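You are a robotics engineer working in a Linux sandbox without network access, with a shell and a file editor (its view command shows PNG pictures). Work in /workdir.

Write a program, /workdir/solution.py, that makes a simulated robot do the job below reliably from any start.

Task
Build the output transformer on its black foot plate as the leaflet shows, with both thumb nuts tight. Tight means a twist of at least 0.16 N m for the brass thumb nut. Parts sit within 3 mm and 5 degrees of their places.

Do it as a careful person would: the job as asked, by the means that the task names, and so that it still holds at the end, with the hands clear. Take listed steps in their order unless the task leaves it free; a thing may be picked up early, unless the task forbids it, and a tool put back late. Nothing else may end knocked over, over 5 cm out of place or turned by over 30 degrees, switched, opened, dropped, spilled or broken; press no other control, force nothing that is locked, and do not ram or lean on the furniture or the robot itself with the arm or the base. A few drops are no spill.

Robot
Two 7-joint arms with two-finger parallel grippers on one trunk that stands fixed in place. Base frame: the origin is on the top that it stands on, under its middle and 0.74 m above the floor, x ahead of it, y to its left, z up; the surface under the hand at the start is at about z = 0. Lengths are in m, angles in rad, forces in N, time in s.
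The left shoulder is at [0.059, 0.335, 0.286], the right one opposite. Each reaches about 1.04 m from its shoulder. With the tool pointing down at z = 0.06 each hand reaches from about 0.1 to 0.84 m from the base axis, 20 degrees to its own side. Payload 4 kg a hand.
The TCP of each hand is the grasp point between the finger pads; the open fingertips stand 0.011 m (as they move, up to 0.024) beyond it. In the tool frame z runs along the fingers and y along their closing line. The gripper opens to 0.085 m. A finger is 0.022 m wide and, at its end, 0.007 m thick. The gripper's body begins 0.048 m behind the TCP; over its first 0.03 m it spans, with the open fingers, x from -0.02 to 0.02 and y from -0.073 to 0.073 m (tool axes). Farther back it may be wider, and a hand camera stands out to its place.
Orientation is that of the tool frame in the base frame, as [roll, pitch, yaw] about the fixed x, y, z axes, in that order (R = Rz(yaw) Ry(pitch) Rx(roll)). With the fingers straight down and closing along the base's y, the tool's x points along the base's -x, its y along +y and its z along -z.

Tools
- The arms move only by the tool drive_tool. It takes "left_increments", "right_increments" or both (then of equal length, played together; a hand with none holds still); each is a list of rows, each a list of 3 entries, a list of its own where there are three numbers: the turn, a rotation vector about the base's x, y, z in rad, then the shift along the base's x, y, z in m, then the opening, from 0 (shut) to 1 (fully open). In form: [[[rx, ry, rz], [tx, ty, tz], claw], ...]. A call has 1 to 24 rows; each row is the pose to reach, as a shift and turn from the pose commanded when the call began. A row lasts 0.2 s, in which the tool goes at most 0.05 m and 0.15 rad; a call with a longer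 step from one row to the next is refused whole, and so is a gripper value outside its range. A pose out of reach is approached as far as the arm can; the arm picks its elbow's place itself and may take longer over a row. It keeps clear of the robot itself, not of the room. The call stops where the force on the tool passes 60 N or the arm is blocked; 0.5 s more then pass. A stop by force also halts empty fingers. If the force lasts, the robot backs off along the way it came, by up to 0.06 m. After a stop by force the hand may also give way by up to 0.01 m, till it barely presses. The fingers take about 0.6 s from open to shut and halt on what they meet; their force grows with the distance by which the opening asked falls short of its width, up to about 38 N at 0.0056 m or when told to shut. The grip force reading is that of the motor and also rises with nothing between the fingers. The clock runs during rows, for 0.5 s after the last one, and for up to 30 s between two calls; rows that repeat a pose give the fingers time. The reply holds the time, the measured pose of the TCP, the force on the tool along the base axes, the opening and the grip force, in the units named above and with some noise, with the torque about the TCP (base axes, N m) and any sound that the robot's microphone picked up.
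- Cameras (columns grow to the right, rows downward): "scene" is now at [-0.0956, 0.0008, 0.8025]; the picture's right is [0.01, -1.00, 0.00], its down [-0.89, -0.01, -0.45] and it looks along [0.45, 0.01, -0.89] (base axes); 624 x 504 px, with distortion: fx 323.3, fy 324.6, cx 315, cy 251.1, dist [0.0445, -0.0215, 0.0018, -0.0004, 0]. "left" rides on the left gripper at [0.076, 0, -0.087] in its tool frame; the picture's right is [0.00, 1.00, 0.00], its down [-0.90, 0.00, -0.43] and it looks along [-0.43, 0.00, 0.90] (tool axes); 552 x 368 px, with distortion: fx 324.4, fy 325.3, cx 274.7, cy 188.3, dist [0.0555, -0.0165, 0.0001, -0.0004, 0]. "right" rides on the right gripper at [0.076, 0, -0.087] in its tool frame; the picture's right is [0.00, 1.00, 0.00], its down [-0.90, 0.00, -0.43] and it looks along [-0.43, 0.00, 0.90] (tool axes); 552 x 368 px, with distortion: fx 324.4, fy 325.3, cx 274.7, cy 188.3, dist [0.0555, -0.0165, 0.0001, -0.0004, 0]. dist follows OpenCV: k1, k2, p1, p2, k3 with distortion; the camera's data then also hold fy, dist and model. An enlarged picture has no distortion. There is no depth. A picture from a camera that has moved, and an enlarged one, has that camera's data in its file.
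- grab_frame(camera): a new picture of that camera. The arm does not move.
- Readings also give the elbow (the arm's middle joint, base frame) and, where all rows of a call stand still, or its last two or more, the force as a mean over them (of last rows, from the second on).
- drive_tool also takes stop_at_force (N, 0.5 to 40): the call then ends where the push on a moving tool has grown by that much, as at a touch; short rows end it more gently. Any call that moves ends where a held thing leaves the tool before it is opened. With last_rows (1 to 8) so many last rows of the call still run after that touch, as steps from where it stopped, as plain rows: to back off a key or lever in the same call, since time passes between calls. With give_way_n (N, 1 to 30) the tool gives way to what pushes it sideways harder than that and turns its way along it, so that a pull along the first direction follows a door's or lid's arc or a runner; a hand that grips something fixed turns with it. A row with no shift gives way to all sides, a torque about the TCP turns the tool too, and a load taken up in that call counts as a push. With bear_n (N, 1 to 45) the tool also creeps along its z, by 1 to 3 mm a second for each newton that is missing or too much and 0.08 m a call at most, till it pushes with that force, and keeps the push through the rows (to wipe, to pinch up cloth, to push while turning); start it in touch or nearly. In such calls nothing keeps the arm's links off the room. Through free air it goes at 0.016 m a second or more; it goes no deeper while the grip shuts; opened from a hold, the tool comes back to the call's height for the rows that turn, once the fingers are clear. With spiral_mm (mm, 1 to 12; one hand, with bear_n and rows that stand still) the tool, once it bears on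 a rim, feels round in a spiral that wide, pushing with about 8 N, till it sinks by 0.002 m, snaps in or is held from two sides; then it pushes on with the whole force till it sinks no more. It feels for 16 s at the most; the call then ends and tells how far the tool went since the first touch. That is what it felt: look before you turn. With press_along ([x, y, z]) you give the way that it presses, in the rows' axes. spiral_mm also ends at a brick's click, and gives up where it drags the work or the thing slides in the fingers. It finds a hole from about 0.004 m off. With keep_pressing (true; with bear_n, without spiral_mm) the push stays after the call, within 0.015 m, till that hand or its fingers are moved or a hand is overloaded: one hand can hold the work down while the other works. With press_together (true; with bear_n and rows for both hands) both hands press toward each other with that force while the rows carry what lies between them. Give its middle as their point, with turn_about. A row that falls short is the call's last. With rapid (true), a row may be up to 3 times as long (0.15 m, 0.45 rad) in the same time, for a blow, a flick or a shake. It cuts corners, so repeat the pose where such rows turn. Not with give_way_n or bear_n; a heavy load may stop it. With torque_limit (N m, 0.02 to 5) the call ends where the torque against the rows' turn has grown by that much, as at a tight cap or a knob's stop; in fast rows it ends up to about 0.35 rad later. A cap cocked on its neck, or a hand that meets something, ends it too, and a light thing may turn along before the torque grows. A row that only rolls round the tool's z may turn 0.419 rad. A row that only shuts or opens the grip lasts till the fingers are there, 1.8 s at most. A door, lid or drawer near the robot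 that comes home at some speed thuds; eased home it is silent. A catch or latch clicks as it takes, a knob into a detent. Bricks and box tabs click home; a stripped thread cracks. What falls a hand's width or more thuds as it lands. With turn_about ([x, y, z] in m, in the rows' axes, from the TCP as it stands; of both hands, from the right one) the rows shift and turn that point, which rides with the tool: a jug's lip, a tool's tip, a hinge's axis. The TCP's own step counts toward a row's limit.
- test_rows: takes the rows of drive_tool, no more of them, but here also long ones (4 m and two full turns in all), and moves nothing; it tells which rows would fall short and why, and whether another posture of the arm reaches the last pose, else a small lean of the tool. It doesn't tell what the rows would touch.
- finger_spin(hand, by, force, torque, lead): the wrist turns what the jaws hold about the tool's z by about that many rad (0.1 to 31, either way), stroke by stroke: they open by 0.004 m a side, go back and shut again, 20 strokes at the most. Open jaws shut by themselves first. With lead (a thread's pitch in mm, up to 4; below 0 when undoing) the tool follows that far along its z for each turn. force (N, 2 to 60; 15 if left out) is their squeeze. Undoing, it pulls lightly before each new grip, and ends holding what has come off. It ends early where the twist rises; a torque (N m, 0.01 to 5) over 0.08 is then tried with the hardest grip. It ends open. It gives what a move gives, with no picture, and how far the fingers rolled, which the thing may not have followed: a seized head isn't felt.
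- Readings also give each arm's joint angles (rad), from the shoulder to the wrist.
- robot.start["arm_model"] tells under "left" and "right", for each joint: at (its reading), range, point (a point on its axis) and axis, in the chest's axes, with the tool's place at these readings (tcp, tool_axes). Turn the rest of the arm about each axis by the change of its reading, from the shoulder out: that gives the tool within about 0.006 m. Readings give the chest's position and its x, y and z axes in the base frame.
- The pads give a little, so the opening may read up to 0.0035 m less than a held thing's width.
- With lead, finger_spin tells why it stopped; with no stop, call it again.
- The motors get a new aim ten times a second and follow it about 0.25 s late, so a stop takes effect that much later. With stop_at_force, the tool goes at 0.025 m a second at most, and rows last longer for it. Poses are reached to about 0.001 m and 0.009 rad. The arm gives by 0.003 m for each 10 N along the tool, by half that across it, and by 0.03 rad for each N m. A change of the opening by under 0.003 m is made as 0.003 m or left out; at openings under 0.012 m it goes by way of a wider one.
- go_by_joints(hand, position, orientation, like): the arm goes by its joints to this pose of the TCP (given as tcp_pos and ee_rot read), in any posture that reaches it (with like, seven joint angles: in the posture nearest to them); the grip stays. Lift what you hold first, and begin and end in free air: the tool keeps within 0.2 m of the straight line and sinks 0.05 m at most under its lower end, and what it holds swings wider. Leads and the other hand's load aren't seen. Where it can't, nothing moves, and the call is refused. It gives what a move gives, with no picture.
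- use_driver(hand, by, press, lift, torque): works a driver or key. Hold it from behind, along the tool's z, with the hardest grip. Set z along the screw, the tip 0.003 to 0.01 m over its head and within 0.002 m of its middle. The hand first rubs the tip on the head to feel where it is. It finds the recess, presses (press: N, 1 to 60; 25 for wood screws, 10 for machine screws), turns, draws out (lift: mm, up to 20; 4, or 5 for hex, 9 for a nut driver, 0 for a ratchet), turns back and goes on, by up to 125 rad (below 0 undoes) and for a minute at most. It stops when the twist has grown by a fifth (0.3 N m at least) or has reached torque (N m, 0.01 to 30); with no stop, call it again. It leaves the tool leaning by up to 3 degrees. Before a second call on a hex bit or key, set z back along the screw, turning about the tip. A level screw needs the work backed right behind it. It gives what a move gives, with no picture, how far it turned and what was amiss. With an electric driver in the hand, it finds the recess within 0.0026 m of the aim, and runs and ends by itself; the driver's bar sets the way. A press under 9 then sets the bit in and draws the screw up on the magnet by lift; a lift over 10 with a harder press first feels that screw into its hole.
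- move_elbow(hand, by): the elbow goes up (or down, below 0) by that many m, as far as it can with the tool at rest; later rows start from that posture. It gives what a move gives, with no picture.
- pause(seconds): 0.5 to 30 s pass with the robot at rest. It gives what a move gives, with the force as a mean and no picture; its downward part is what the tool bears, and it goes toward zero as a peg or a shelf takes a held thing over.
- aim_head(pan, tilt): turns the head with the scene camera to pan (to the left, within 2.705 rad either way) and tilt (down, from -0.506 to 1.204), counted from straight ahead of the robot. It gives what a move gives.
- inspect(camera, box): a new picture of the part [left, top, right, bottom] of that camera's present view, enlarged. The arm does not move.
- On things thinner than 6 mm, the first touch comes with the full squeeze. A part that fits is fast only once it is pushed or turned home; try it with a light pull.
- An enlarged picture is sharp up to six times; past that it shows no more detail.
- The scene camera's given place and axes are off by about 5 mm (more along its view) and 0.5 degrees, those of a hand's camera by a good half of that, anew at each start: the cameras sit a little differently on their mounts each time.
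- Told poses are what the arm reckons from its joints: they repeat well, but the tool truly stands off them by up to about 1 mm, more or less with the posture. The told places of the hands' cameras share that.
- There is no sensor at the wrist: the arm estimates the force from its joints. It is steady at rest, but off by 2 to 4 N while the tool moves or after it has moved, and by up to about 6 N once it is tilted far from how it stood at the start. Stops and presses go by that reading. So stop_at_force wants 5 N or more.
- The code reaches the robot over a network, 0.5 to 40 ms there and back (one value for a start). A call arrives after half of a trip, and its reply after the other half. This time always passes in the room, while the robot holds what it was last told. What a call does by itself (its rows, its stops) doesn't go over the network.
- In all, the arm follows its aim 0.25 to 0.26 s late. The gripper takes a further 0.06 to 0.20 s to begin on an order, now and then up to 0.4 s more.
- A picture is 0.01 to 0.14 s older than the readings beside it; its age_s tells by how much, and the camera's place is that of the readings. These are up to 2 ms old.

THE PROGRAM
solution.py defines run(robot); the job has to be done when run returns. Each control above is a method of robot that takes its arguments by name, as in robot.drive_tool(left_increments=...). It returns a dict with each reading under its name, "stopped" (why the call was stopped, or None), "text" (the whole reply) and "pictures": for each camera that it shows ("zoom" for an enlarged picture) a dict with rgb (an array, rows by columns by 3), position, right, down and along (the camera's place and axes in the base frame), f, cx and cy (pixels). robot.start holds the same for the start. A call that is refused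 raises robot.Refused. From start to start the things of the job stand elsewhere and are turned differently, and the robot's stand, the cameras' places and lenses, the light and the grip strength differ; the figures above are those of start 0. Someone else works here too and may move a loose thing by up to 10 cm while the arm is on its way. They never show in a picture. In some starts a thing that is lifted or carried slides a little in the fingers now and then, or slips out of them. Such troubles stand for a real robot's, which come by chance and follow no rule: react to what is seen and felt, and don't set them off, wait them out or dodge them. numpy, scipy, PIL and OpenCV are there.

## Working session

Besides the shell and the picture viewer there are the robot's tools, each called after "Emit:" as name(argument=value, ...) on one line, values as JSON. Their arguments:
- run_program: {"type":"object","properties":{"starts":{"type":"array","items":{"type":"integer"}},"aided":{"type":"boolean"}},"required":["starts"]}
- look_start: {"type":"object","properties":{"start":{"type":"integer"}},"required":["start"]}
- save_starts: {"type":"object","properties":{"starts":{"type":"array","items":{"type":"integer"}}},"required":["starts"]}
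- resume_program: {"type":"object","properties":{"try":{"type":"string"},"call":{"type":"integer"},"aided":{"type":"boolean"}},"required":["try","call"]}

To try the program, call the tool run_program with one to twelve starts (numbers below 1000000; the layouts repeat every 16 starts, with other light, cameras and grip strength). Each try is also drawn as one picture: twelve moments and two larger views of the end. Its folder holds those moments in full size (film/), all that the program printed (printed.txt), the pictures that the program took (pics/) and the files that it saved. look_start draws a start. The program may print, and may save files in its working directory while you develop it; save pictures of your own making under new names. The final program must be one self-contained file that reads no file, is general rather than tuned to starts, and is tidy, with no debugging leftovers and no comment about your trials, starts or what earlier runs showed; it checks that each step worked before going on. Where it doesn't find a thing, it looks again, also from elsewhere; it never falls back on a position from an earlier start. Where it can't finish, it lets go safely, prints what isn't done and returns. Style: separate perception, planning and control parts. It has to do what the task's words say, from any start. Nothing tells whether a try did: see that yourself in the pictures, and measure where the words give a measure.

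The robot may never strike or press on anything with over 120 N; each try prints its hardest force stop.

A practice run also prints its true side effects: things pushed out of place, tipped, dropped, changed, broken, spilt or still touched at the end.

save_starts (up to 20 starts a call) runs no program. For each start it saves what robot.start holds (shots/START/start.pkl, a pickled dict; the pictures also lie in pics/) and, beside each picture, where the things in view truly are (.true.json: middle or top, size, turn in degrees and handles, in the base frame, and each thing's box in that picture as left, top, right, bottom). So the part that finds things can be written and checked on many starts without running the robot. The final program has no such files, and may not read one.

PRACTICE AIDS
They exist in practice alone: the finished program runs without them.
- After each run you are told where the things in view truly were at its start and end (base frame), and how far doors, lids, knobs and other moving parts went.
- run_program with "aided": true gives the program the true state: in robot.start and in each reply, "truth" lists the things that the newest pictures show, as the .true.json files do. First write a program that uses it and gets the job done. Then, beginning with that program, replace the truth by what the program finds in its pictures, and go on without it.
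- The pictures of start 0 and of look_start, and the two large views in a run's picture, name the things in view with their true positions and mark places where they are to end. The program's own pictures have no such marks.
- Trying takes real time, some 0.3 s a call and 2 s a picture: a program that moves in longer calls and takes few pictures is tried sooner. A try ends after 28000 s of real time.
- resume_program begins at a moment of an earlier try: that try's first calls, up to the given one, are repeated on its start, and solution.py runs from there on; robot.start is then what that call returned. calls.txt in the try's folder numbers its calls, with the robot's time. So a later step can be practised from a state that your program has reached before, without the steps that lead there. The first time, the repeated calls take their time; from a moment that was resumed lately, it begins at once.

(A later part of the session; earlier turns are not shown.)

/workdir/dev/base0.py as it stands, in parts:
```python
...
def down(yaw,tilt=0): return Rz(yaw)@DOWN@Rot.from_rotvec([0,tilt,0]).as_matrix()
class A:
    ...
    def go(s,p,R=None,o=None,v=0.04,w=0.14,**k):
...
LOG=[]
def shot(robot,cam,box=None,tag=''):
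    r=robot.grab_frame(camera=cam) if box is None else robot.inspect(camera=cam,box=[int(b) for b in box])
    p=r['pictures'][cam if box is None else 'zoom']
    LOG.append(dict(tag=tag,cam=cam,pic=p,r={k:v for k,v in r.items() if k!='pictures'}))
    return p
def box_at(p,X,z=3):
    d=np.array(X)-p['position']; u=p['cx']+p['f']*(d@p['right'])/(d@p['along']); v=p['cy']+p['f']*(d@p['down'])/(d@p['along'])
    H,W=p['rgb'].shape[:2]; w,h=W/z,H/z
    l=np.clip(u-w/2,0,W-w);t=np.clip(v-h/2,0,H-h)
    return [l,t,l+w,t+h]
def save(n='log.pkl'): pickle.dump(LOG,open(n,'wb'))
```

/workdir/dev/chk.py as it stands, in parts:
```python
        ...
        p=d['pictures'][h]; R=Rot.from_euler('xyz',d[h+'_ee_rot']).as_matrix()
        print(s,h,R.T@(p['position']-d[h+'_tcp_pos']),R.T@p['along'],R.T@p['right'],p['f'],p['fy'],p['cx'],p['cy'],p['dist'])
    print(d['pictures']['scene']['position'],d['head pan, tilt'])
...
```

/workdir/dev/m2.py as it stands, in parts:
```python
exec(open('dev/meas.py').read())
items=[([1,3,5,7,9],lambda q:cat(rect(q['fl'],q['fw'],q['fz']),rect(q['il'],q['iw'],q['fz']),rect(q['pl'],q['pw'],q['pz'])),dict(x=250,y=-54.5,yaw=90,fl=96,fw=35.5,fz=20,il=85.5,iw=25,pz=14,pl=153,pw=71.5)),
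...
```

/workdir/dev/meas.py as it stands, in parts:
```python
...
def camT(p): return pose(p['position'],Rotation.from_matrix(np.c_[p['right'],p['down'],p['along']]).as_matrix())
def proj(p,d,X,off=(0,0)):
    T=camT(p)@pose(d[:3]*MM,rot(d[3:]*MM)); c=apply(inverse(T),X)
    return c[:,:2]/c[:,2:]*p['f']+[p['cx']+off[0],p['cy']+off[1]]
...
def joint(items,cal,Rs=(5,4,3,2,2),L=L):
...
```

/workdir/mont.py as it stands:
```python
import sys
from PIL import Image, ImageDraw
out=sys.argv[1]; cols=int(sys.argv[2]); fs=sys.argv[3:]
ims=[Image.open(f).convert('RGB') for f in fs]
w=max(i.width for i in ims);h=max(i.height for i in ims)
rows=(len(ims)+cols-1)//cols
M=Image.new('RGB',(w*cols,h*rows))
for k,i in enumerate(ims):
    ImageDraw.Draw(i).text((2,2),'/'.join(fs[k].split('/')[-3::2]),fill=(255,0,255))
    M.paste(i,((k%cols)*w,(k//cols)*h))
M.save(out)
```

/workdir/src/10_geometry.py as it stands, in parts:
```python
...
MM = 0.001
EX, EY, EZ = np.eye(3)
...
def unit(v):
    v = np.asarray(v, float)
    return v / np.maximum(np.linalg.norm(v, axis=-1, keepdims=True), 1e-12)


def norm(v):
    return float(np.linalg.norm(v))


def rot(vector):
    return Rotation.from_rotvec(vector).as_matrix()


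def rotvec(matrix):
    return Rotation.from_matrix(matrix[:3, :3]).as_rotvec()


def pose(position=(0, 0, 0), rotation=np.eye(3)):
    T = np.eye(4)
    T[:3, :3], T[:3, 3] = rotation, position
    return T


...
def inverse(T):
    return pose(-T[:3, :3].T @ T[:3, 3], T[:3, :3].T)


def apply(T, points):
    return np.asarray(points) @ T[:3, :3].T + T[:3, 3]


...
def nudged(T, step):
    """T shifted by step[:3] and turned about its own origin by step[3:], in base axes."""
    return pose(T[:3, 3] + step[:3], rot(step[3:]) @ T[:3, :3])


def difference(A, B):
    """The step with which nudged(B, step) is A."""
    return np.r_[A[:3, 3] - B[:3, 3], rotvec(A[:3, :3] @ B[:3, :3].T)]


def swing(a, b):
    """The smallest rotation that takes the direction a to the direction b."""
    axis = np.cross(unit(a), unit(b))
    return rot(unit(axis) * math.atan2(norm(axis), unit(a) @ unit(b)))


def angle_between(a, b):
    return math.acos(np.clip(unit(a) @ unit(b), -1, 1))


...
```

```bash
cd /workdir
cat dev/base0.py > solution.py; cat >> solution.py <<'E'
def run(robot):
    L=A(robot,'left');R=A(robot,'right')
    def sh(a,box=None,tag=''):
        p=shot(robot,a,box,tag); LOG[-1]['r']={k:v for k,v in last().items() if k!='pictures'}; return p
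    def last(): return max((L.last,R.last),key=lambda r:r['t'])
    L.go([0.35,0.2,0.3]); R.go([0.35,-0.25,0.3])
    for d in ([-0.125,-0.067,-0.255],[-0.04,-0.067,-0.255],[-0.35,0.67,-0.27]):
        r=robot.test_rows(right_increments=[[[0,0,0],[d[0],d[1],0],1],[[0,0,0],d,1]]); print({k:v for k,v in r.items() if k!='truth'})
    r=robot.test_rows(left_increments=[[[0,0,0],[-0.131,0.233,0],1],[[0,0,0],[-0.131,0.233,-0.23],1]]); print(r['text'])
    r=robot.test_rows(left_increments=[[[0,0,1.5],[0,0,0],1],[[0,0,3],[0,0,0],1],[[0,0,4.5],[0,0,0],1]]); print(r['text'])
    r=robot.test_rows(left_increments=[[[0,0,-1.5],[0,0,0],1]]); print(r['text'])
    L.go([0.35,0.0,0.26],down(-1.57,-1.13))
    R.go([0.35,-0.25,0.24],down(0))
    q=sh('left',tag='hand'); sh('left',box_at(q,[0.35,-0.25,0.32],1.6),'side')
    R.go([0.35,-0.25,0.24],down(-1.57))
    for o in (1,0.6,0.3):
        R.go(R.p,o=o); R.go(R.p)
        sh('left',box_at(q,[0.35,-0.25,0.27],2.3),'front')
    R.go([0.35,-0.25,0.24],down(0),o=0.55)
    L.go([0.35,0.2,0.3]); L.go([0.35,0.2,0.3],down(0))
    # clamp
    R.go([0.385,0.035,0.2],down(-1.5708)); R.go([0.385,0.035,0.042],v=0.02); R.go(R.p,o=0); 
    R.go([0.385,0.035,0.2]); q=sh('right',tag='held'); 
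    R.go([0.35,-0.2,0.3])
    L.go([0.35,0.05,0.26],down(-1.57,-1.13))
    q=sh('left',tag='clamp'); sh('left',box_at(q,[0.35,-0.2,0.285],5),'clampend')
    R.go([0.35,-0.2,0.3],down(0)); sh('left',box_at(q,[0.35,-0.2,0.285],3),'clampside')
    L.go([0.35,0.2,0.3]); L.go([0.35,0.2,0.3],down(0))
    R.go([0.385,0.035,0.2],down(-1.5708)); R.go([0.385,0.035,0.0425],v=0.02); R.go(R.p,o=0.6); R.go([0.385,0.035,0.2])
    R.go([0.33,-0.25,0.25])
    L.go([0.25,0.12,0.15],down(-1.57,-0.7),o=1)
    q=sh('left',tag='stud'); sh('left',box_at(q,[0.25,0.003,0.108],6),'studtip'); sh('left',box_at(q,[0.25,-0.02,0.02],4),'studfoot')
    L.go([0.3,0.2,0.2]);L.go([0.317,0.36,0.12],down(-1.57,-0.6))
    q=sh('left',tag='coil'); sh('left',box_at(q,[0.317,0.263,0.013],4),'coilside')
    save()
E
```

```text
(no output)
```

Emit:
run_program(starts=[0])

```text
start 0: the program ran to its end; ended at 64 s after 51 calls; force stops 0; side effects: none; picture: runs/005_start0/film.png
truly, at the start (base frame, m): three-legged core middle [0.301, 0.184, 0.037], turned 155.0 degrees; insulating washer middle [0.225, -0.317, 0.024], turned -90.0 degrees; red coil middle [0.531, 0.235, 0.006], turned -120.0 degrees; insulating washer middle [0.31, -0.317, 0.024], turned -90.0 degrees; yellow coil middle [0.054, 0.202, 0.006], turned 60.0 degrees; insulating washer middle [0.395, -0.317, 0.024], turned -90.0 degrees; red coil middle [0.317, 0.263, 0.013], turned 103.0 degrees; core bar middle [0.162, -0.055, 0.014], turned 52.0 degrees; steel clamp middle [0.385, 0.035, 0.022], turned -90.0 degrees; ceramic spacer middle [0.336, 0.036, 0.017], turned -176.0 degrees; ceramic spacer middle [0.263, 0.045, 0.017], turned 64.0 degrees; brown terminal board middle [0.385, -0.145, 0.028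], turned -90.0 degrees; brass thumb nut middle [0.154, -0.154, 0.007], turned 141.0 degrees; brass thumb nut middle [0.337, -0.173, 0.016], turned -123.0 degrees; transformer leaflet middle [0.581, -0.075, 0.133], turned -92.0 degrees; bulged capacitor middle [0.2, 0.36, 0.035], turned -90.0 degrees
truly, at the end (base frame, m): three-legged core middle [0.301, 0.184, 0.037], turned 155.0 degrees; insulating washer middle [0.225, -0.317, 0.024], turned -90.0 degrees; red coil middle [0.531, 0.235, 0.006], turned -120.0 degrees; insulating washer middle [0.31, -0.317, 0.024], turned -90.0 degrees; yellow coil middle [0.054, 0.202, 0.006], turned 60.0 degrees; insulating washer middle [0.395, -0.317, 0.024], turned -90.0 degrees; red coil middle [0.317, 0.263, 0.013], turned 103.0 degrees; core bar middle [0.162, -0.055, 0.014], turned 52.0 degrees; steel clamp middle [0.385, 0.037, 0.022], turned -90.0 degrees; ceramic spacer middle [0.336, 0.036, 0.017], turned -176.0 degrees; ceramic spacer middle [0.263, 0.045, 0.017], turned 64.0 degrees; brown terminal board middle [0.385, -0.145, 0.028], turned -90.0 degrees; brass thumb nut middle [0.154, -0.154, 0.007], turned 141.0 degrees; brass thumb nut middle [0.337, -0.173, 0.016], turned -123.0 degrees; steel thumb nut middle [0.195, 0.483, 0.119], turned -90.0 degrees; bulged capacitor middle [0.2, 0.36, 0.035], turned -90.0 degrees
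, -0.4] w 0.0341 37.7 q [0.497, 0.845, -0.567, 1.677, 0.597, 0.803, 0.23] 
right t 33.8 to [0.385 0.035 0.2  ] err mm [-0.9 -0.1  0. ] rot [-5. -1.  0.] F [-0.2, 0.0, -1.7] w 0.0341 37.0 q [0.428, 0.623, -0.695, 1.503, 0.421, 1.173, 0.375] 
right t 35.8 to [ 0.35 -0.2   0.3 ] err mm [-0.4 -0.8  0.5] rot [ 4. -2.  0.] F [0.4, 0.5, -1.9] w 0.0341 37.0 q [-0.293, 0.08, -0.756, 1.822, 0.056, 1.258, 1.094] 
left t 39.3 to [0.35 0.05 0.26] err mm [ 0.3 -0.3  0. ] rot [-5. -3.  1.] F [-4.7, 0.8, 0.4] w 0.0853 0.0 q [-0.522, 1.866, -2.353, 2.306, 1.456, 1.223, 2.971] 
right t 42.2 to [ 0.35 -0.2   0.3 ] err mm [-0.2  0.2 -0.6] rot [ 4. -1. -3.] F [0.4, 1.0, -1.7] w 0.0341 37.1 q [-0.471, 0.11, -0.967, 1.82, 0.093, 1.258, 2.62] 
left t 43.6 to [0.35 0.2  0.3 ] err mm [-0.1  0.2  0. ] rot [-6. -3.  3.] F [-3.7, -0.7, 0.5] w 0.0853 0.0 q [-0.572, 1.963, -2.934, 2.166, 1.077, 1.745, 3.06] 
left t 47.0 to [0.35 0.2  0.3 ] err mm [-0.1  0.1  0.5] rot [-2. -2. -2.] F [-0.8, -1.2, 0.0] w 0.0853 0.2 q [-0.545, 0.89, -2.0, 1.815, 0.801, 1.73, 1.653] 
right t 49.9 to [0.385 0.035 0.2  ] err mm [-0.8  0.3 -0.7] rot [-4.  2.  1.] F [1.7, -0.1, -1.5] w 0.0341 37.1 q [0.579, 0.562, -0.422, 1.508, 0.244, 1.129, 0.522] 
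right t 52.0 to [0.385  0.035  0.0425] err mm [-0.5  0.9  3. ] rot [-2.  2.  3.] F [0.4, -0.8, 6.4] w 0.0341 37.1 q [0.632, 0.784, -0.337, 1.679, 0.353, 0.744, 0.435] 
right t 53.4 to [0.385  0.035  0.0425] err mm [-0.6  0.9  2.8] rot [-4.  4.  3.] F [0.3, -0.2, -0.2] w 0.0512 0.1 q [0.63, 0.784, -0.339, 1.677, 0.353, 0.745, 0.435] 
right t 54.8 to [0.385 0.035 0.2  ] err mm [-0.4 -0.5  0.4] rot [ 2. -4. -4.] F [-0.3, 0.5, -0.9] w 0.0512 0.1 q [0.574, 0.557, -0.426, 1.515, 0.246, 1.121, 0.517] 
right t 57.1 to [ 0.33 -0.25  0.25] err mm [-0.4 -0.2  0.3] rot [ 2. -4. -6.] F [0.5, 0.3, -1.5] w 0.0512 0.1 q [-0.051, 0.016, -0.335, 2.042, 0.003, 1.082, 1.279] 
left t 60.2 to [0.25 0.12 0.15] err mm [18.1 15.1 27.8] rot [104. 101. 275.] F [-3.1, -0.6, -0.1] w 0.0853 0.1 q [-0.691, 1.264, -2.119, 2.529, 1.264, 1.105, 2.4] 
left t 61.4 to [0.3 0.2 0.2] err mm [18.8 15.  27.9] rot [ 95. 100. 274.] F [-4.7, -0.6, -1.2] w 0.0853 0.2 q [-0.948, 1.405, -2.295, 2.297, 0.997, 1.367, 2.869] 
left t 64.0 to [0.317 0.36  0.12 ] err mm [18.5 10.9 55.2] rot [105.  45. 303.] F [-2.9, 0.9, -0.7] w 0.0853 0.1 q [-1.007, 1.813, -2.613, 2.204, 1.033, 2.039, 3.06] stopped in row 5 (left hand): the arm was blocked (upper arm on something outside); the commanded pose is now the measured one
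```

```bash
cd /workdir; sed -n 3,22p runs/005_start0/printed.txt | cut -c1-420; cd runs/005_start0/pics;  python3 ../../../mont.py /tmp/a.png 3 *zoom.png
```

```text
{'stopped': None, 'text': 'right hand would fall short: row 2 (row 2: joint 4 at its end (1 is at the shoulder); short by 0.1 m and 0.0 rad; no clear posture reaches the last pose from here; it does with the tool turned by [-0.192, 0.192, 0.0] rad about the base axes)', 'right hand would fall short': 'row 2 (row 2: joint 4 at its end (1 is at the shoulder); short by 0.1 m and 0.0 rad; no clear posture reaches the las
{'stopped': None, 'text': 'every row is in reach', 'every row is in reach': '', 'pictures': {}}
{'stopped': None, 'text': 'right hand would fall short: row 1, 2 (row 1: the arm would meet the other arm; short by 0.227 m and 0.0 rad; no clear posture reaches the last pose from here; it does with the tool turned by [0.367, -0.367, 0.0] rad about the base axes)', 'right hand would fall short': 'row 1, 2 (row 1: the arm would meet the other arm; short by 0.227 m and 0.0 rad; no clear posture reaches the last pose f
left hand would fall short: row 2 (row 2: joint 4 at its end (1 is at the shoulder); short by 0.046 m and 0.0 rad; no clear posture reaches the last pose from here; it does with the tool turned by [-0.262, 0.0, 0.0] rad about the base axes)
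every row is in reach
every row is in reach
left t 8.3 to [0.35 0.   0.26] err mm [ 0.2 -0.3 -0.3] rot [-5. -2.  2.] F [-3.6, 0.5, -0.4] w 0.0853 0.0 q [-0.627, 1.473, -1.88, 2.286, 1.497, 0.614, 2.92] 
right t 9.2 to [ 0.35 -0.25  0.24] err mm [-0.5  0.1 -0.5] rot [-2.  2.  2.] F [1.2, 1.0, -0.5] w 0.0853 0.0 q [-0.878, 0.487, -1.574, 1.998, 0.527, 1.199, 2.238] 
right t 12.2 to [ 0.35 -0.25  0.24] err mm [-0.4 -0.1 -0.2] rot [-3.  4. -3.] F [1.7, 0.1, -0.6] w 0.0853 0.0 q [-0.712, 0.192, -1.115, 1.997, 0.199, 1.072, 1.077] 
right t 12.9 to [ 0.35 -0.25  0.24] err mm [-0.1  0.  -0.1] rot [-1.  4. -1.] F [1.4, 0.8, -0.4] w 0.0853 0.0 q [-0.712, 0.194, -1.117, 1.997, 0.199, 1.072, 1.077] 
right t 13.7 to [ 0.35 -0.25  0.24] err mm [-0.2  0.  -0.1] rot [-1.  4. -1.] F [1.4, 0.9, -0.5] w 0.0853 0.2 q [-0.712, 0.194, -1.117, 1.997, 0.199, 1.072, 1.077] 
right t 14.6 to [ 0.35 -0.25  0.24] err mm [-0.2  0.  -0.2] rot [-1.  4. -1.] F [1.3, 1.0, -0.5] w 0.0512 0.0 q [-0.712, 0.194, -1.117, 1.997, 0.199, 1.072, 1.077] 
right t 15.3 to [ 0.35 -0.25  0.24] err mm [-0.2  0.  -0.2] rot [-1.  4. -1.] F [1.3, 0.8, -0.4] w 0.0512 0.1 q [-0.712, 0.194, -1.117, 1.997, 0.199, 1.072, 1.077] 
right t 16.5 to [ 0.35 -0.25  0.24] err mm [-0.2  0.  -0.2] rot [-1.  4. -1.] F [1.4, 1.0, -0.5] w 0.0251 0.1 q [-0.712, 0.194, -1.117, 1.997, 0.199, 1.072, 1.077] 
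right t 17.2 to [ 0.35 -0.25  0.24] err mm [-0.2  0.  -0.2] rot [-1.  4. -1.] F [1.6, 0.8, -0.6] w 0.0251 0.1 q [-0.712, 0.194, -1.117, 1.997, 0.199, 1.072, 1.077] 
right t 20.1 to [ 0.35 -0.25  0.24] err mm [0.  0.  0.3] rot [-2. -0.  4.] F [0.8, 0.7, -0.4] w 0.0471 0.0 q [-0.878, 0.478, -1.567, 1.995, 0.518, 1.196, 2.251] 
left t 22.1 to [0.35 0.2  0.3 ] err mm [-0.5 -0.  -0.1] rot [-6. -2. -1.] F [-3.7, 0.7, -0.5] w 0.0853 0.1 q [-0.572, 1.963, -2.93, 2.162, 1.075, 1.744, 3.065] 
left t 25.4 to [0.35 0.2  0.3 ] err mm [-0.1 -0.5  0.5] rot [2. 0. 2.] F [-1.6, -0.1, -0.8] w 0.0853 0.1 q [-0.541, 0.887, -1.993, 1.813, 0.798, 1.73, 1.651] 
right t 28.5 to [0.385 0.035 0.2  ] err mm [-0.7 -0.2 -0.6] rot [-4. -1. -2.] F [-0.3, 0.2, -0.3] w 0.0471 0.0 q [0.426, 0.623, -0.696, 1.503, 0.422, 1.171, 0.374] 
right t 30.6 to [0.385 0.035 0.042] err mm [-0.8 -0.6 -0.2] rot [-4. -1.  0.] F [0.9, 1.8, -0.2] w 0.0471 0.0 q [0.508, 0.838, -0.548, 1.679, 0.578, 0.796, 0.246] 
```

View /tmp/a.png

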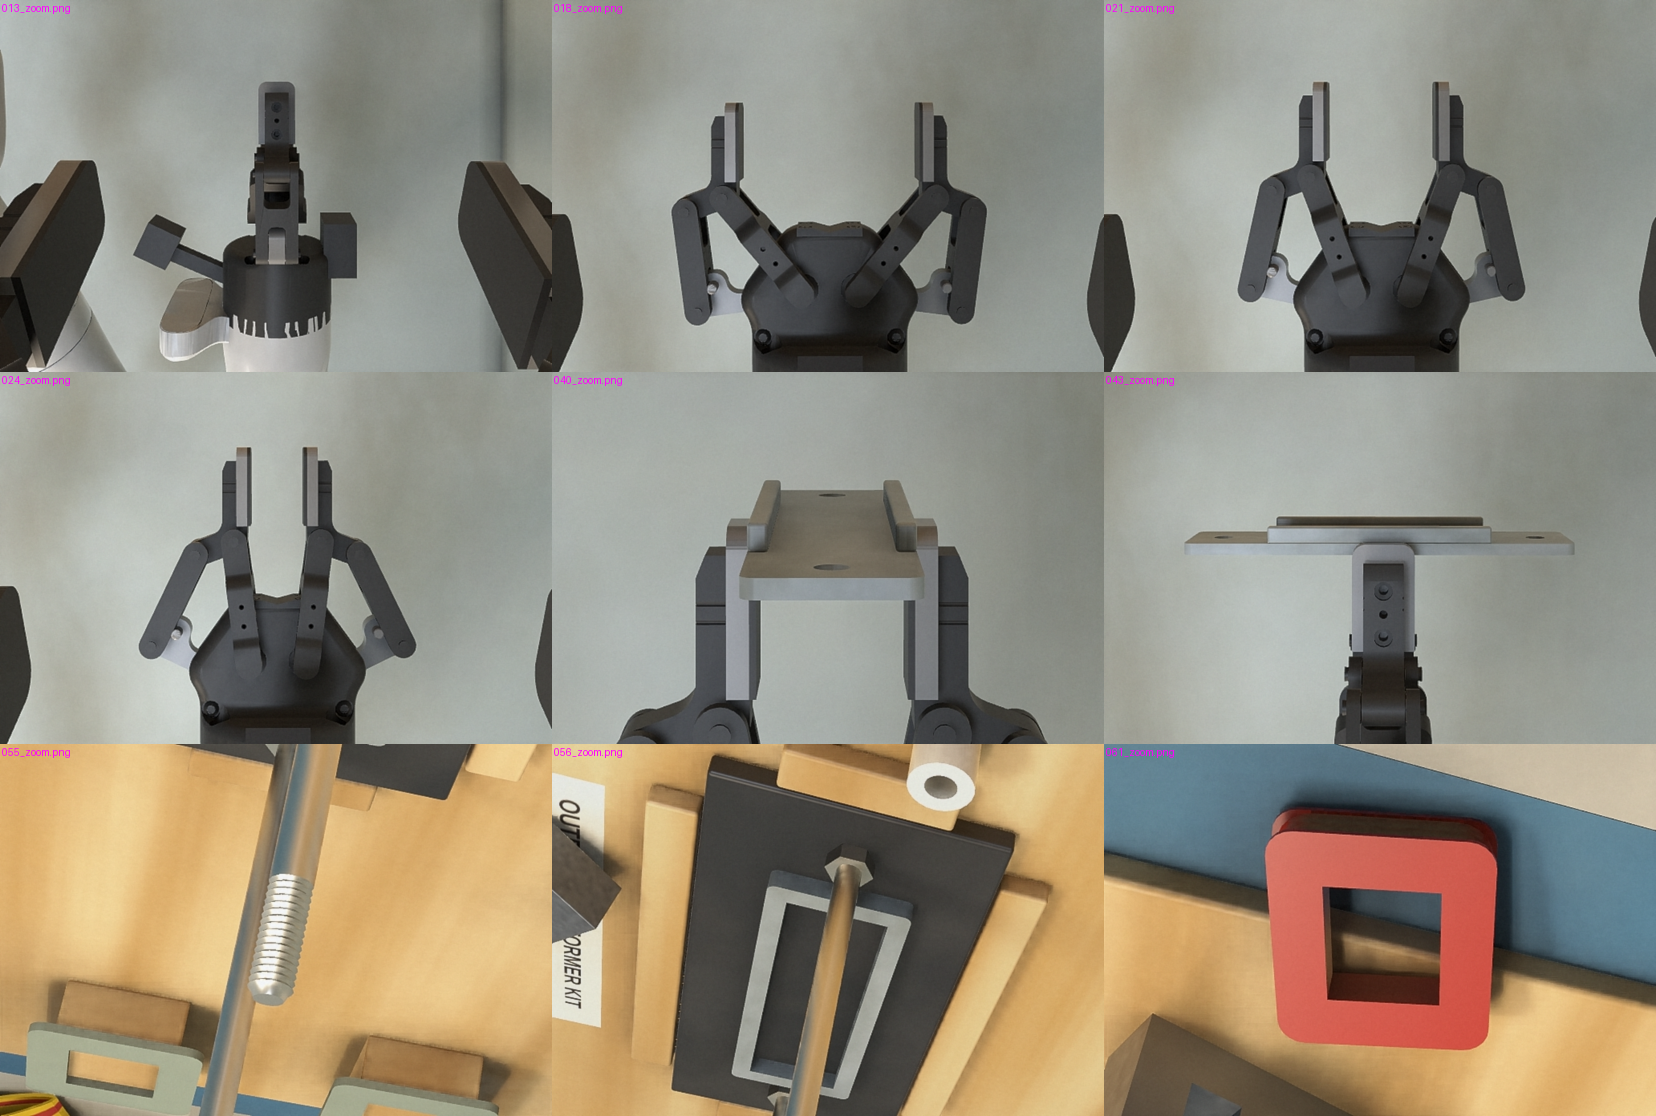

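```bash
cd /workdir; cat > dev/m3.py <<'E'
exec(open('dev/meas.py').read())
L=pickle.load(open('runs/005_start0/log.pkl','rb'))
def toolT(l,h): return pose(l['r'][h+'_tcp_pos'],Rotation.from_euler('xyz',l['r'][h+'_ee_rot']).as_matrix())
for i,l in enumerate(L):
    M=inverse(toolT(l,l['cam']))@camT(l['pic']); print(i,l['tag'],l['cam'],M[:3,3]*1e3,rotvec(M)*1e3)
def rectify(i,ax,u0,u1,v0,v1,s,off=0):
    l=L[i];T=toolT(l,'right'); u=np.arange(u0,u1,1/s);v=np.arange(v0,v1,1/s)
    U,V=np.meshgrid(u,v); P=np.zeros(U.shape+(3,)); P[...,ax]=U;P[...,2]=V;P[...,1-ax]=off
    uv=proj(l['pic'],np.zeros(6),apply(T,P.reshape(-1,3)*MM)).reshape(U.shape+(2,)).astype(np.float32)
    im=cv2.remap(l['pic']['rgb'],uv[...,0],uv[...,1],cv2.INTER_CUBIC); im=(255*(im/255.)**.6).astype(np.uint8); o=im.copy()
    for a in range(-200,200,10):
        c=(255,0,0) if a%50==0 else (0,255,255)
        cv2.line(o,(int((a-u0)*s),0),(int((a-u0)*s),2000),c,1); cv2.line(o,(0,int((a-v0)*s)),(2000,int((a-v0)*s)),c,1)
    im=cv2.addWeighted(im,.7,o,.3,0)
    for a in range(-200,200,20):
        cv2.putText(im,str(a),(int((a-u0)*s),10),0,.35,(255,255,0)); cv2.putText(im,str(a),(0,int((a-v0)*s)),0,.35,(255,255,0))
    return im
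a=[rectify(1,0,-70,110,-190,30,2.5),rectify(2,1,-90,90,-190,30,2.5),rectify(4,1,-90,90,-190,30,2.5)]
b=[rectify(8,1,-22.5,22.5,0,45,10,off=-0),rectify(9,0,-90,90,-50,130,2.5,off=17)]
b.append(rectify(3,1,-90,90,-140,40,2.5))
cv2.imwrite('/tmp/a.png',np.vstack([np.hstack(a),np.hstack(b)])[...,::-1])
E
python3 dev/m3.py
```

```text
0 hand left [ 76.421   0.14  -85.61 ] [-350.425 -349.556 1542.247]
1 side left [ 76.421   0.14  -85.61 ] [-350.492 -349.64  1542.185]
2 front left [ 76.341   0.089 -85.721] [-349.24  -348.739 1542.725]
3 front left [ 76.341   0.089 -85.721] [-349.24  -348.739 1542.725]
4 front left [ 76.341   0.089 -85.721] [-349.24  -348.739 1542.725]
5 held right [ 76.665   0.467 -87.084] [-349.504 -349.033 1542.502]
6 clamp left [ 76.35    0.348 -85.788] [-347.938 -349.532 1542.441]
7 clampend left [ 76.35    0.248 -85.788] [-347.84  -349.623 1542.365]
8 clampside left [ 76.388   0.211 -85.845] [-349.717 -348.537 1542.364]
9 stud left [ 75.711   0.156 -86.06 ] [-349.452 -349.35  1543.258]
10 studtip left [ 75.66    0.233 -85.914] [-349.802 -349.357 1542.887]
11 studfoot left [ 75.58    0.405 -85.759] [-350.215 -349.021 1542.306]
12 coil left [ 76.137  -0.204 -85.975] [-349.292 -349.014 1541.883]
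13 coilside left [ 76.184  -0.201 -85.887] [-349.216 -349.071 1541.862]
```

View /tmp/a.png

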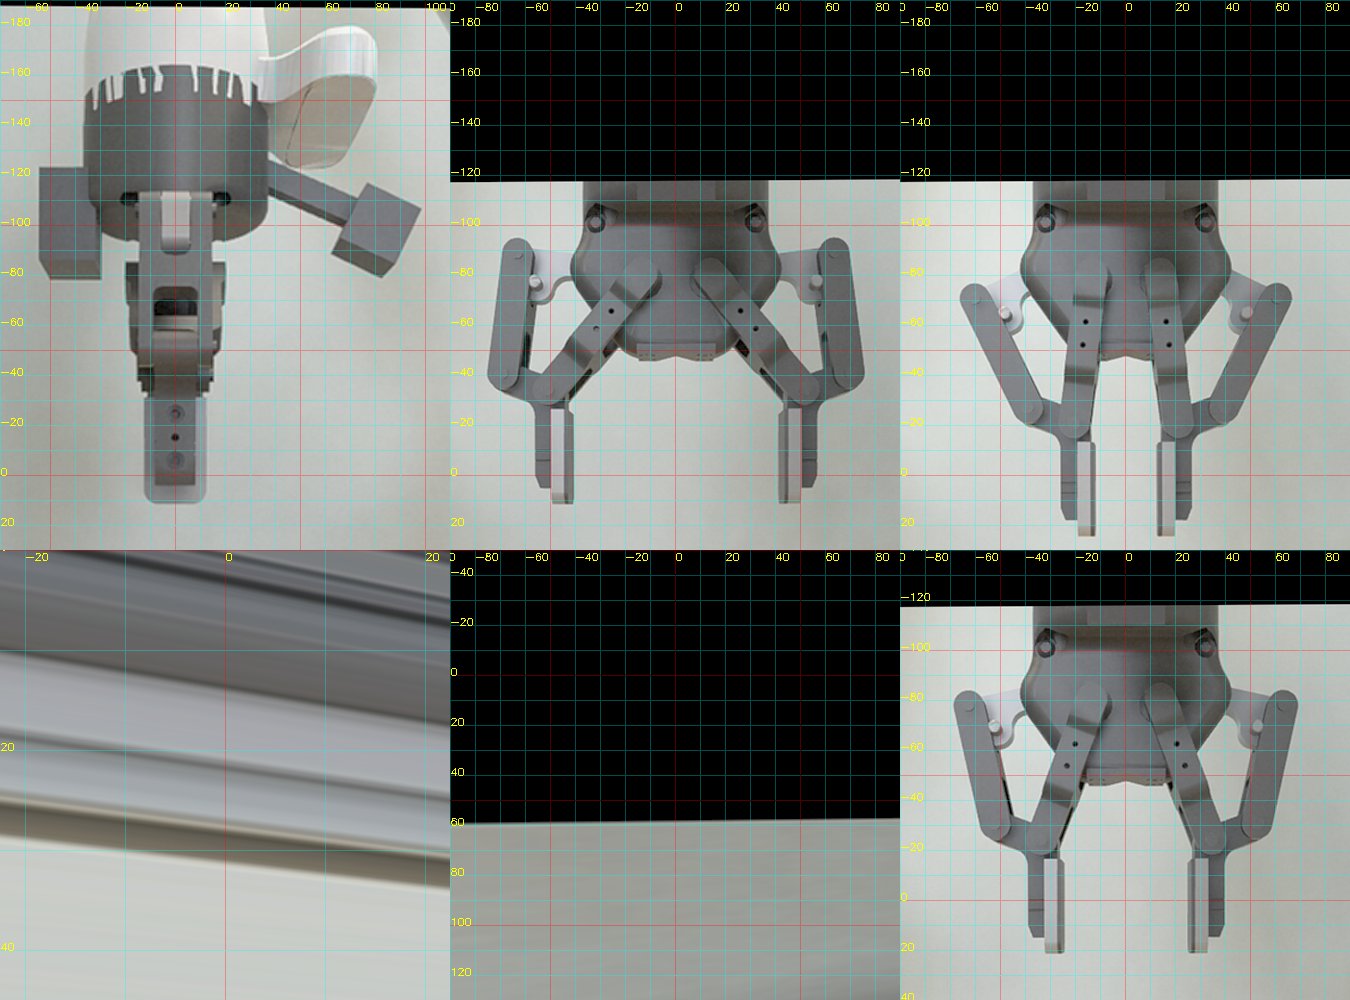

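```bash
cd /workdir
cat > src/40_kinematics.py <<'E'


class Chain:
    """One arm's kinematics. Postures keep the elbow straight up, away from walls and leaflets."""

    def __init__(self, model, chest):
        self.home = np.array(model["at"])
        self.low, self.high = np.array(model["range"]).T
        self.points = apply(chest, model["point"])
        self.axes = unit(np.array(model["axis"]) @ chest[:3, :3].T)
        self.tool = chest @ pose(model["tcp"], Rotation.from_matrix(np.array(model["tool_axes"]).T).as_matrix())
        self.shoulder = self.points[1]
        self.upper_arm = norm(self.points[3] - self.points[1])
        self.forearm = norm(self.points[5] - self.points[3])
        self.hand = norm(self.tool[:3, 3] - self.points[5])

    def forward(self, q):
        """The tool's pose, and a point and the axis of each joint."""
        turns = Rotation.from_rotvec(self.axes * (q - self.home)[:, None]).as_matrix()
        R, p = np.eye(3), np.zeros(3)
        points, axes = np.empty((7, 3)), np.empty((7, 3))
        for i in range(7):
            points[i], axes[i] = R @ self.points[i] + p, R @ self.axes[i]
            R = R @ turns[i]
            p = points[i] - R @ self.points[i]
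        return pose(p, R) @ self.tool, points, axes

    def solve(self, tool, seed=None):
        """Joint angles for a pose of the tool, or None where it is out of reach."""
        q = self.first_guess(tool) if seed is None else np.array(seed)
        if q is None:
            return None
        free = [0, 1, 3, 4, 5, 6]
        for _ in range(25):
            reached, points, axes = self.forward(q)
            error = difference(tool, reached) * [1, 1, 1, 0.3, 0.3, 0.3]
            if norm(error) < 2e-4:
                if seed is None:
                    q = (q + math.pi) % (2 * math.pi) - math.pi
                return q if self.slack(q) > 0 else None
            J = np.hstack([np.cross(axes, reached[:3, 3] - points), 0.3 * axes])[free].T
            step = np.linalg.solve(J.T @ J + 1e-5 * np.eye(6), J.T @ error)
            q[free] += step * min(1.0, 0.5 / np.abs(step).max())
        return None

    def first_guess(self, tool):
        wrist = tool[:3, 3] - self.hand * tool[:3, 2] - self.shoulder
        a, b, c = self.upper_arm, self.forearm, norm(wrist)
        if not 0.2 < c < a + b:
            return None
        bend = math.acos((c * c - a * a - b * b) / (2 * a * b))
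        lean = angle_between(wrist, EZ) - math.acos((a * a + c * c - b * b) / (2 * a * c))
        q = np.array([math.atan2(wrist[1], wrist[0]) * self.axes[0, 2], lean, 0, bend, 0, math.pi - lean - bend, 0])
        reached, _, axes = self.forward(q)
        x = swing(tool[:3, 2], reached[:3, 2]) @ tool[:3, 0]
        q[6] = math.atan2(np.cross(reached[:3, 0], x) @ axes[6], reached[:3, 0] @ x)
        return q

    def slack(self, q):
        """How far the posture is from the nearest joint limit or from a stretched elbow."""
        margins = np.minimum(q - self.low, self.high - q) - [0.05, 0.05, 0.05, 0.03, 0.05, 0.05, 0.1]
        return float(min(margins.min(), q[3] - 0.3))
E
cat > dev/t1.py <<'E'
import pickle,time
def run(robot):
    s=robot.start; LOG=[]
    chest=pose(s['chest position'],np.array(s['chest axes']).T)
    ch={h:Chain(s['arm_model'][h],chest) for h in('left','right')}
    st={'r':s}
    def meas(h): r=st['r']; return pose(r[h+'_tcp_pos'],Rotation.from_euler('xyz',r[h+'_ee_rot']).as_matrix())
    def dn(p,yaw): return pose(p,rot(EZ*yaw)@np.diag([-1.,1,-1]))
    def show(h,T,tag=''):
        r=st['r']; print(tag,h,r['t'],(difference(meas(h),T)*1e3).round(1),r[h+'_ft_force'],r[h+'_joint angles'],r['stopped'] or '')
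    def gj(h,T):
        q=ch[h].solve(T); t=time.time()
        st['r']=robot.go_by_joints(hand=h,position=T[:3,3].tolist(),orientation=Rotation.from_matrix(T[:3,:3]).as_euler('xyz').tolist(),like=q.tolist())
        show(h,T,'gj %.1f %s'%(time.time()-t,q.round(2)))
    def dr(h,d,n=1,**k):
        st['r']=robot.drive_tool(**{h+'_increments':[[(d[3:]*(i+1)/n).tolist(),(d[:3]*(i+1)/n).tolist(),1] for i in range(n)]},**k)
    def pic(h):
        t=time.time(); p=robot.grab_frame(camera=h)['pictures'][h]
        C=pose(p['position'],Rotation.from_matrix(np.c_[p['right'],p['down'],p['along']]).as_matrix()); M=inverse(meas(h))@C
        print('   mount',(M[:3,3]*1e3).round(2),(rotvec(M)*1e3).round(1),'%.1f'%(time.time()-t)); LOG.append((h,meas(h),C))
    for h in ch: dr(h,np.array([-0.05,0,0.08,0,0,0]),3)
    gj('left',dn([0.22,0.6,0.36],2.6)); print(st['r']['text'][-400:])
    gj('right',dn([0.34,-0.3,0.36],-1.57))
    for T in (dn([0.3,0,0.25],-1.57),dn([0.3,0,0.25],-3.14),dn([0.3,0,0.25],1.57),dn([0.3,0,0.25],0),dn([0.45,-0.2,0.2],-1.57),dn([0.3,0,0.25],-1.57)):
        gj('right',T); pic('right')
    h='right'; d=np.array([0,0,-0.06,0,0,0]); dr(h,d,3); T=nudged(T,d); show(h,T,'down'); pic(h)
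    st['r']=robot.pause(seconds=1); show(h,T,'pause'); pic(h)
    for i in range(4):
        e=difference(T,meas(h)); dr(h,e); show(h,T,'corr')
    pic(h)
    for i in range(10):
        d=np.array([0,0,-0.0015,0,0,0]); e=difference(T,meas(h))*0.6*(i>3); dr(h,d+e); T=nudged(T,d); show(h,T,'step')
    d=np.array([0,0,-0.02,0,0,0]); dr(h,d,10); T=nudged(T,d); show(h,T,'slow')
    d=np.array([0,0,0.02,0,0,0]); dr(h,d,2); T=nudged(T,d); show(h,T,'up')
    for i in range(3):
        d=np.array([0,0,0,0,0,-0.419*3]); dr(h,d,3); T=nudged(T,d); show(h,T,'roll'); pic(h)
    pickle.dump(LOG,open('log.pkl','wb'))
E
cat src/10_geometry.py src/40_kinematics.py dev/t1.py > solution.py; sed -i 's/-0.419\*3/-0.41*3/' solution.py
```

```text
(no output)
```

Emit:
run_program(starts=[1])

```text
start 1: the program ran to its end; ended at 66 s after 43 calls; force stops 0; side effects: none; picture: runs/006_start1/film.png
truly, at the start (base frame, m): three-legged core middle [0.249, 0.181, 0.037], turned 142.0 degrees; insulating washer middle [0.275, -0.267, 0.024], turned -90.0 degrees; red coil middle [0.344, 0.349, 0.006], turned -16.0 degrees; insulating washer middle [0.36, -0.267, 0.024], turned -90.0 degrees; yellow coil middle [0.352, 0.151, 0.015], turned 9.0 degrees; insulating washer middle [0.445, -0.267, 0.024], turned -90.0 degrees; red coil middle [0.472, 0.212, 0.015], turned -168.0 degrees; core bar middle [0.105, 0.197, 0.007], turned 49.0 degrees; steel clamp middle [0.435, 0.085, 0.022], turned -90.0 degrees; ceramic spacer middle [0.312, -0.36, 0.008], turned -15.0 degrees; ceramic spacer middle [0.245, -0.16, 0.017], turned 47.0 degrees; brown terminal board middle [0.435, -0.095, 0.028], turned -90.0 degrees; brass thumb nut middle [0.291, -0.126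, 0.016], turned 12.0 degrees; brass thumb nut middle [0.212, 0.069, 0.011], turned -160.0 degrees; transformer leaflet middle [0.624, 0.03, 0.133], turned -90.0 degrees; transformer kit board middle [0.36, -0.005, 0.012], turned -90.0 degrees
truly, at the end (base frame, m): three-legged core middle [0.249, 0.181, 0.037], turned 142.0 degrees; insulating washer middle [0.275, -0.267, 0.024], turned -90.0 degrees; red coil middle [0.344, 0.349, 0.006], turned -16.0 degrees; insulating washer middle [0.36, -0.267, 0.024], turned -90.0 degrees; yellow coil middle [0.352, 0.151, 0.015], turned 9.0 degrees; insulating washer middle [0.445, -0.267, 0.024], turned -90.0 degrees; red coil middle [0.472, 0.212, 0.015], turned -168.0 degrees; core bar middle [0.105, 0.197, 0.007], turned 49.0 degrees; steel clamp middle [0.435, 0.085, 0.022], turned -90.0 degrees; ceramic spacer middle [0.312, -0.36, 0.008], turned -15.0 degrees; ceramic spacer middle [0.245, -0.16, 0.017], turned 47.0 degrees; brown terminal board middle [0.435, -0.095, 0.028], turned -90.0 degrees; brass thumb nut middle [0.291, -0.126, 0.016], turned 12.0 degrees; brass thumb nut middle [0.212, 0.069, 0.011], turned -160.0 degrees; black foot plate middle [0.3, -0.005, 0.063], turned -90.0 degrees; transformer kit board middle [0.36, -0.005, 0.012], turned -90.0 degrees
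1] [-348.4 -349.1 1542.1] 0.5
corr right 48.6 [ 0.8 -0.   0.1  0.  -0.4  2.4] [0.5, -0.9, 0.5] [0.902, 0.367, -0.047, 1.812, 0.021, 0.963, 0.616] 
corr right 49.3 [-0.6 -0.3 -0.1 -0.  -0.6 -5.6] [1.8, -0.1, -0.2] [0.906, 0.365, -0.045, 1.813, 0.021, 0.963, 0.606] 
corr right 50.0 [ 0.3  0.   0.1 -0.   0.4  1.4] [0.7, -0.3, -0.5] [0.902, 0.367, -0.049, 1.812, 0.021, 0.963, 0.614] 
corr right 50.8 [ 0.   0.   0.2  0.  -0.6  2.4] [1.1, -0.6, -0.2] [0.902, 0.367, -0.049, 1.812, 0.021, 0.963, 0.614] 
   mount [ 75.7    0.09 -87.  ] [-348.2 -349.2 1542.1] 0.7
step right 51.5 [ 0.3  0.1  0.   0.  -0.6  2.4] [1.1, 0.4, -0.4] [0.902, 0.368, -0.049, 1.813, 0.021, 0.96, 0.614] 
step right 52.2 [ 0.3  0.1  0.2  0.  -0.6  2.4] [1.5, 0.2, 1.2] [0.902, 0.372, -0.049, 1.815, 0.021, 0.956, 0.614] 
step right 52.9 [-0.4  0.5 -0.1  0.  -0.6  2.4] [1.8, 0.0, -0.1] [0.904, 0.372, -0.049, 1.819, 0.023, 0.951, 0.613] 
step right 53.6 [ 0.1  0.1 -0.5  0.  -0.6  2.4] [0.4, -0.3, 0.2] [0.902, 0.375, -0.049, 1.822, 0.023, 0.944, 0.613] 
step right 54.4 [ 0.   0.2  0.1  0.  -0.6  2.4] [0.3, 0.7, 0.2] [0.902, 0.377, -0.049, 1.824, 0.023, 0.941, 0.613] 
step right 55.1 [-0.2  0.2  0.2  0.   0.4 -6.6] [0.4, 0.4, -0.1] [0.904, 0.379, -0.047, 1.826, 0.021, 0.937, 0.606] 
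step right 55.8 [-0.1 -0.1 -0.2  0.  -0.6  2.4] [1.5, 1.2, -1.2] [0.902, 0.382, -0.049, 1.829, 0.023, 0.932, 0.613] 
step right 56.5 [-0.1  0.   0.3  0.  -0.6  2.4] [1.3, -1.3, 0.0] [0.902, 0.384, -0.049, 1.831, 0.023, 0.929, 0.613] 
step right 57.2 [-0.1 -0.2 -0.6  0.  -0.6  2.4] [2.0, -1.1, -0.1] [0.902, 0.387, -0.051, 1.834, 0.024, 0.922, 0.611] 
step right 57.9 [-0.2 -0.1 -0.1 -0.  -0.4 -6.6] [1.0, -1.3, -0.4] [0.904, 0.387, -0.047, 1.836, 0.023, 0.918, 0.604] 
slow right 60.5 [-0.1  0.4  0.  -2.  -0.4 -6.6] [0.9, -0.3, 0.0] [0.902, 0.421, -0.049, 1.864, 0.026, 0.859, 0.6] 
up right 61.4 [ 0.5 -0.3  0.4 -0.  -0.4 -6.6] [1.8, -0.8, 1.0] [0.897, 0.387, -0.054, 1.836, 0.024, 0.92, 0.602] 
roll right 62.7 [-0.1  0.8  0.7 -0.1 -1.1 -9.6] [0.8, 0.9, 0.0] [1.576, 0.492, 0.906, 1.861, -0.454, 1.009, -0.147] 
   mount [ 75.63   0.59 -87.32] [-347.6 -348.3 1542.2] 0.4
roll right 64.1 [ 0.6 -0.1  0.4  4.1 -5.1 -4.6] [0.9, 0.7, 0.2] [1.813, 1.012, 1.716, 1.873, -1.002, 1.525, -0.805] 
   mount [ 76.52   0.69 -87.21] [-349.7 -349.3 1543.2] 0.4
roll right 65.8 [-0.1  0.1  0.2  0.5 -6.9 -5.6] [1.9, -1.2, -1.5] [1.772, 1.215, 1.918, 1.871, -1.121, 1.768, -1.915] 
   mount [ 7.701e+01 -7.000e-02 -8.731e+01] [-348.7 -347.6 1542.1] 0.4
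```

```bash
cd /workdir; cut -c1-200 runs/006_start1/printed.txt | head -34
```

```text
gj 1.1 [-1.04  0.    0.    1.68  0.    1.45  1.58] left 6.1 [-0.7  0.5  0.4 -3.9 -3.5  2.6] [2.5, 2.8, -1.6] [-0.859, 0.0, 0.19, 1.688, -0.005, 1.456, 1.588] 

right_ee_rot: [-3.142, 0.0, -3.141]
right_ft_force: [1.6, 1.9, 1.5]
right_moment: [-0.25, 0.22, -0.01]
right_grip_width: 0.0853
right_gripper_force: 0.1
right_joint angles: [1.899, -0.506, 0.984, 1.662, 0.424, 1.759, 2.248]
right_elbow: [0.132, -0.5158, 0.6561]
chest position: [-0.0002, -0.0003, 0.2858]
chest axes: [[1.0, 0.0, 0.0], [0.0, 1.0, 0.0], [0.0, 0.0, 1.0]]
head pan, tilt: [0.079, 1.112]
gj 1.7 [ 0.1  -0.07  0.    1.76  0.    1.46  1.47] right 11.3 [ 0.4 -0.2 -0.1 -2.  -0.4 -2.6] [0.5, -0.4, -1.1] [0.209, -0.075, 0.098, 1.761, 0.009, 1.457, 1.456] 
gj 1.1 [0.94 0.29 0.   1.7  0.   1.15 0.63] right 14.5 [-0.6  0.7  0.  -4.  -0.4 -0.6] [1.4, 0.0, -0.9] [0.908, 0.297, -0.047, 1.696, 0.017, 1.152, 0.611] 
   mount [ 75.55  -0.35 -87.4 ] [-348.2 -349.  1542.5] 0.4
gj 1.4 [ 0.94  0.29  0.    1.7   0.    1.15 -0.94] right 19.7 [ 0.3 -0.  -0.1  1.6  0.   5.4] [1.9, 1.0, -0.6] [0.969, 0.291, 0.042, 1.703, -0.016, 1.145, -0.916] 
   mount [ 75.9    0.79 -87.3 ] [-349.2 -350.  1542. ] 0.6
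gj 1.6 [ 0.94  0.29  0.    1.7   0.    1.15 -2.51] right 24.9 [-0.1  0.3 -0.1  0.   1.6 -1.4] [-0.7, -0.3, -1.2] [0.951, 0.293, 0.017, 1.702, -0.007, 1.148, -2.505] 
   mount [ 77.2    0.37 -87.1 ] [-349.5 -348.6 1541.7] 0.6
gj 4.3 [0.94 0.29 0.   1.7  0.   1.15 2.2 ] right 39.2 [ 0.   0.2 -0.3 -1.6  0.  -1.6] [1.4, 0.6, -0.6] [0.929, 0.293, -0.014, 1.702, 0.005, 1.147, 2.196] 
   mount [ 76.7   -0.96 -87.1 ] [-349.3 -348.  1542.2] 0.7
gj 1.1 [0.32 0.36 0.   1.79 0.   1.   1.25] right 42.7 [ 0.2  0.  -0.2  0.  -0.4  2.4] [0.4, 0.5, -1.1] [0.307, 0.358, -0.014, 1.787, 0.005, 0.997, 1.251] 
   mount [ 75.8   -0.42 -87.  ] [-347.4 -349.8 1541.4] 0.5
gj 0.8 [0.94 0.29 0.   1.7  0.   1.15 0.63] right 45.2 [-0.6  0.3  0.   0.  -1.6  2.4] [-0.6, 0.5, 0.3] [0.911, 0.293, -0.04, 1.702, 0.014, 1.147, 0.62] 
   mount [ 75.9   -0.42 -87.3 ] [-347.9 -349.1 1541.2] 0.7
down right 46.3 [-0.4 -0.3 -0.6 -2.   1.6  2.4] [1.1, -0.1, -0.4] [0.904, 0.367, -0.049, 1.813, 0.021, 0.963, 0.614] 
   mount [ 75.83  -0.3  -87.35] [-348.4 -348.  1542.4] 0.5
pause right 47.9 [-0.4 -0.   0.   0.  -0.4  2.4] [0.0, 0.2, -1.4] [0.904, 0.365, -0.047, 1.813, 0.021, 0.963, 0.614] 
   mount [ 7.56e+01 -2.00e-02 -8.72e+01] [-348.4 -349.1 1542.1] 0.5
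corr right 48.6 [ 0.8 -0.   0.1  0.  -0.4  2.4] [0.5, -0.9, 0.5] [0.902, 0.367, -0.047, 1.812, 0.021, 0.963, 0.616] 
corr right 49.3 [-0.6 -0.3 -0.1 -0.  -0.6 -5.6] [1.8, -0.1, -0.2] [0.906, 0.365, -0.045, 1.813, 0.021, 0.963, 0.606] 
corr right 50.0 [ 0.3  0.   0.1 -0.   0.4  1.4] [0.7, -0.3, -0.5] [0.902, 0.367, -0.049, 1.812, 0.021, 0.963, 0.614] 
corr right 50.8 [ 0.   0.   0.2  0.  -0.6  2.4] [1.1, -0.6, -0.2] [0.902, 0.367, -0.049, 1.812, 0.021, 0.963, 0.614] 
   mount [ 75.7    0.09 -87.  ] [-348.2 -349.2 1542.1] 0.7
```

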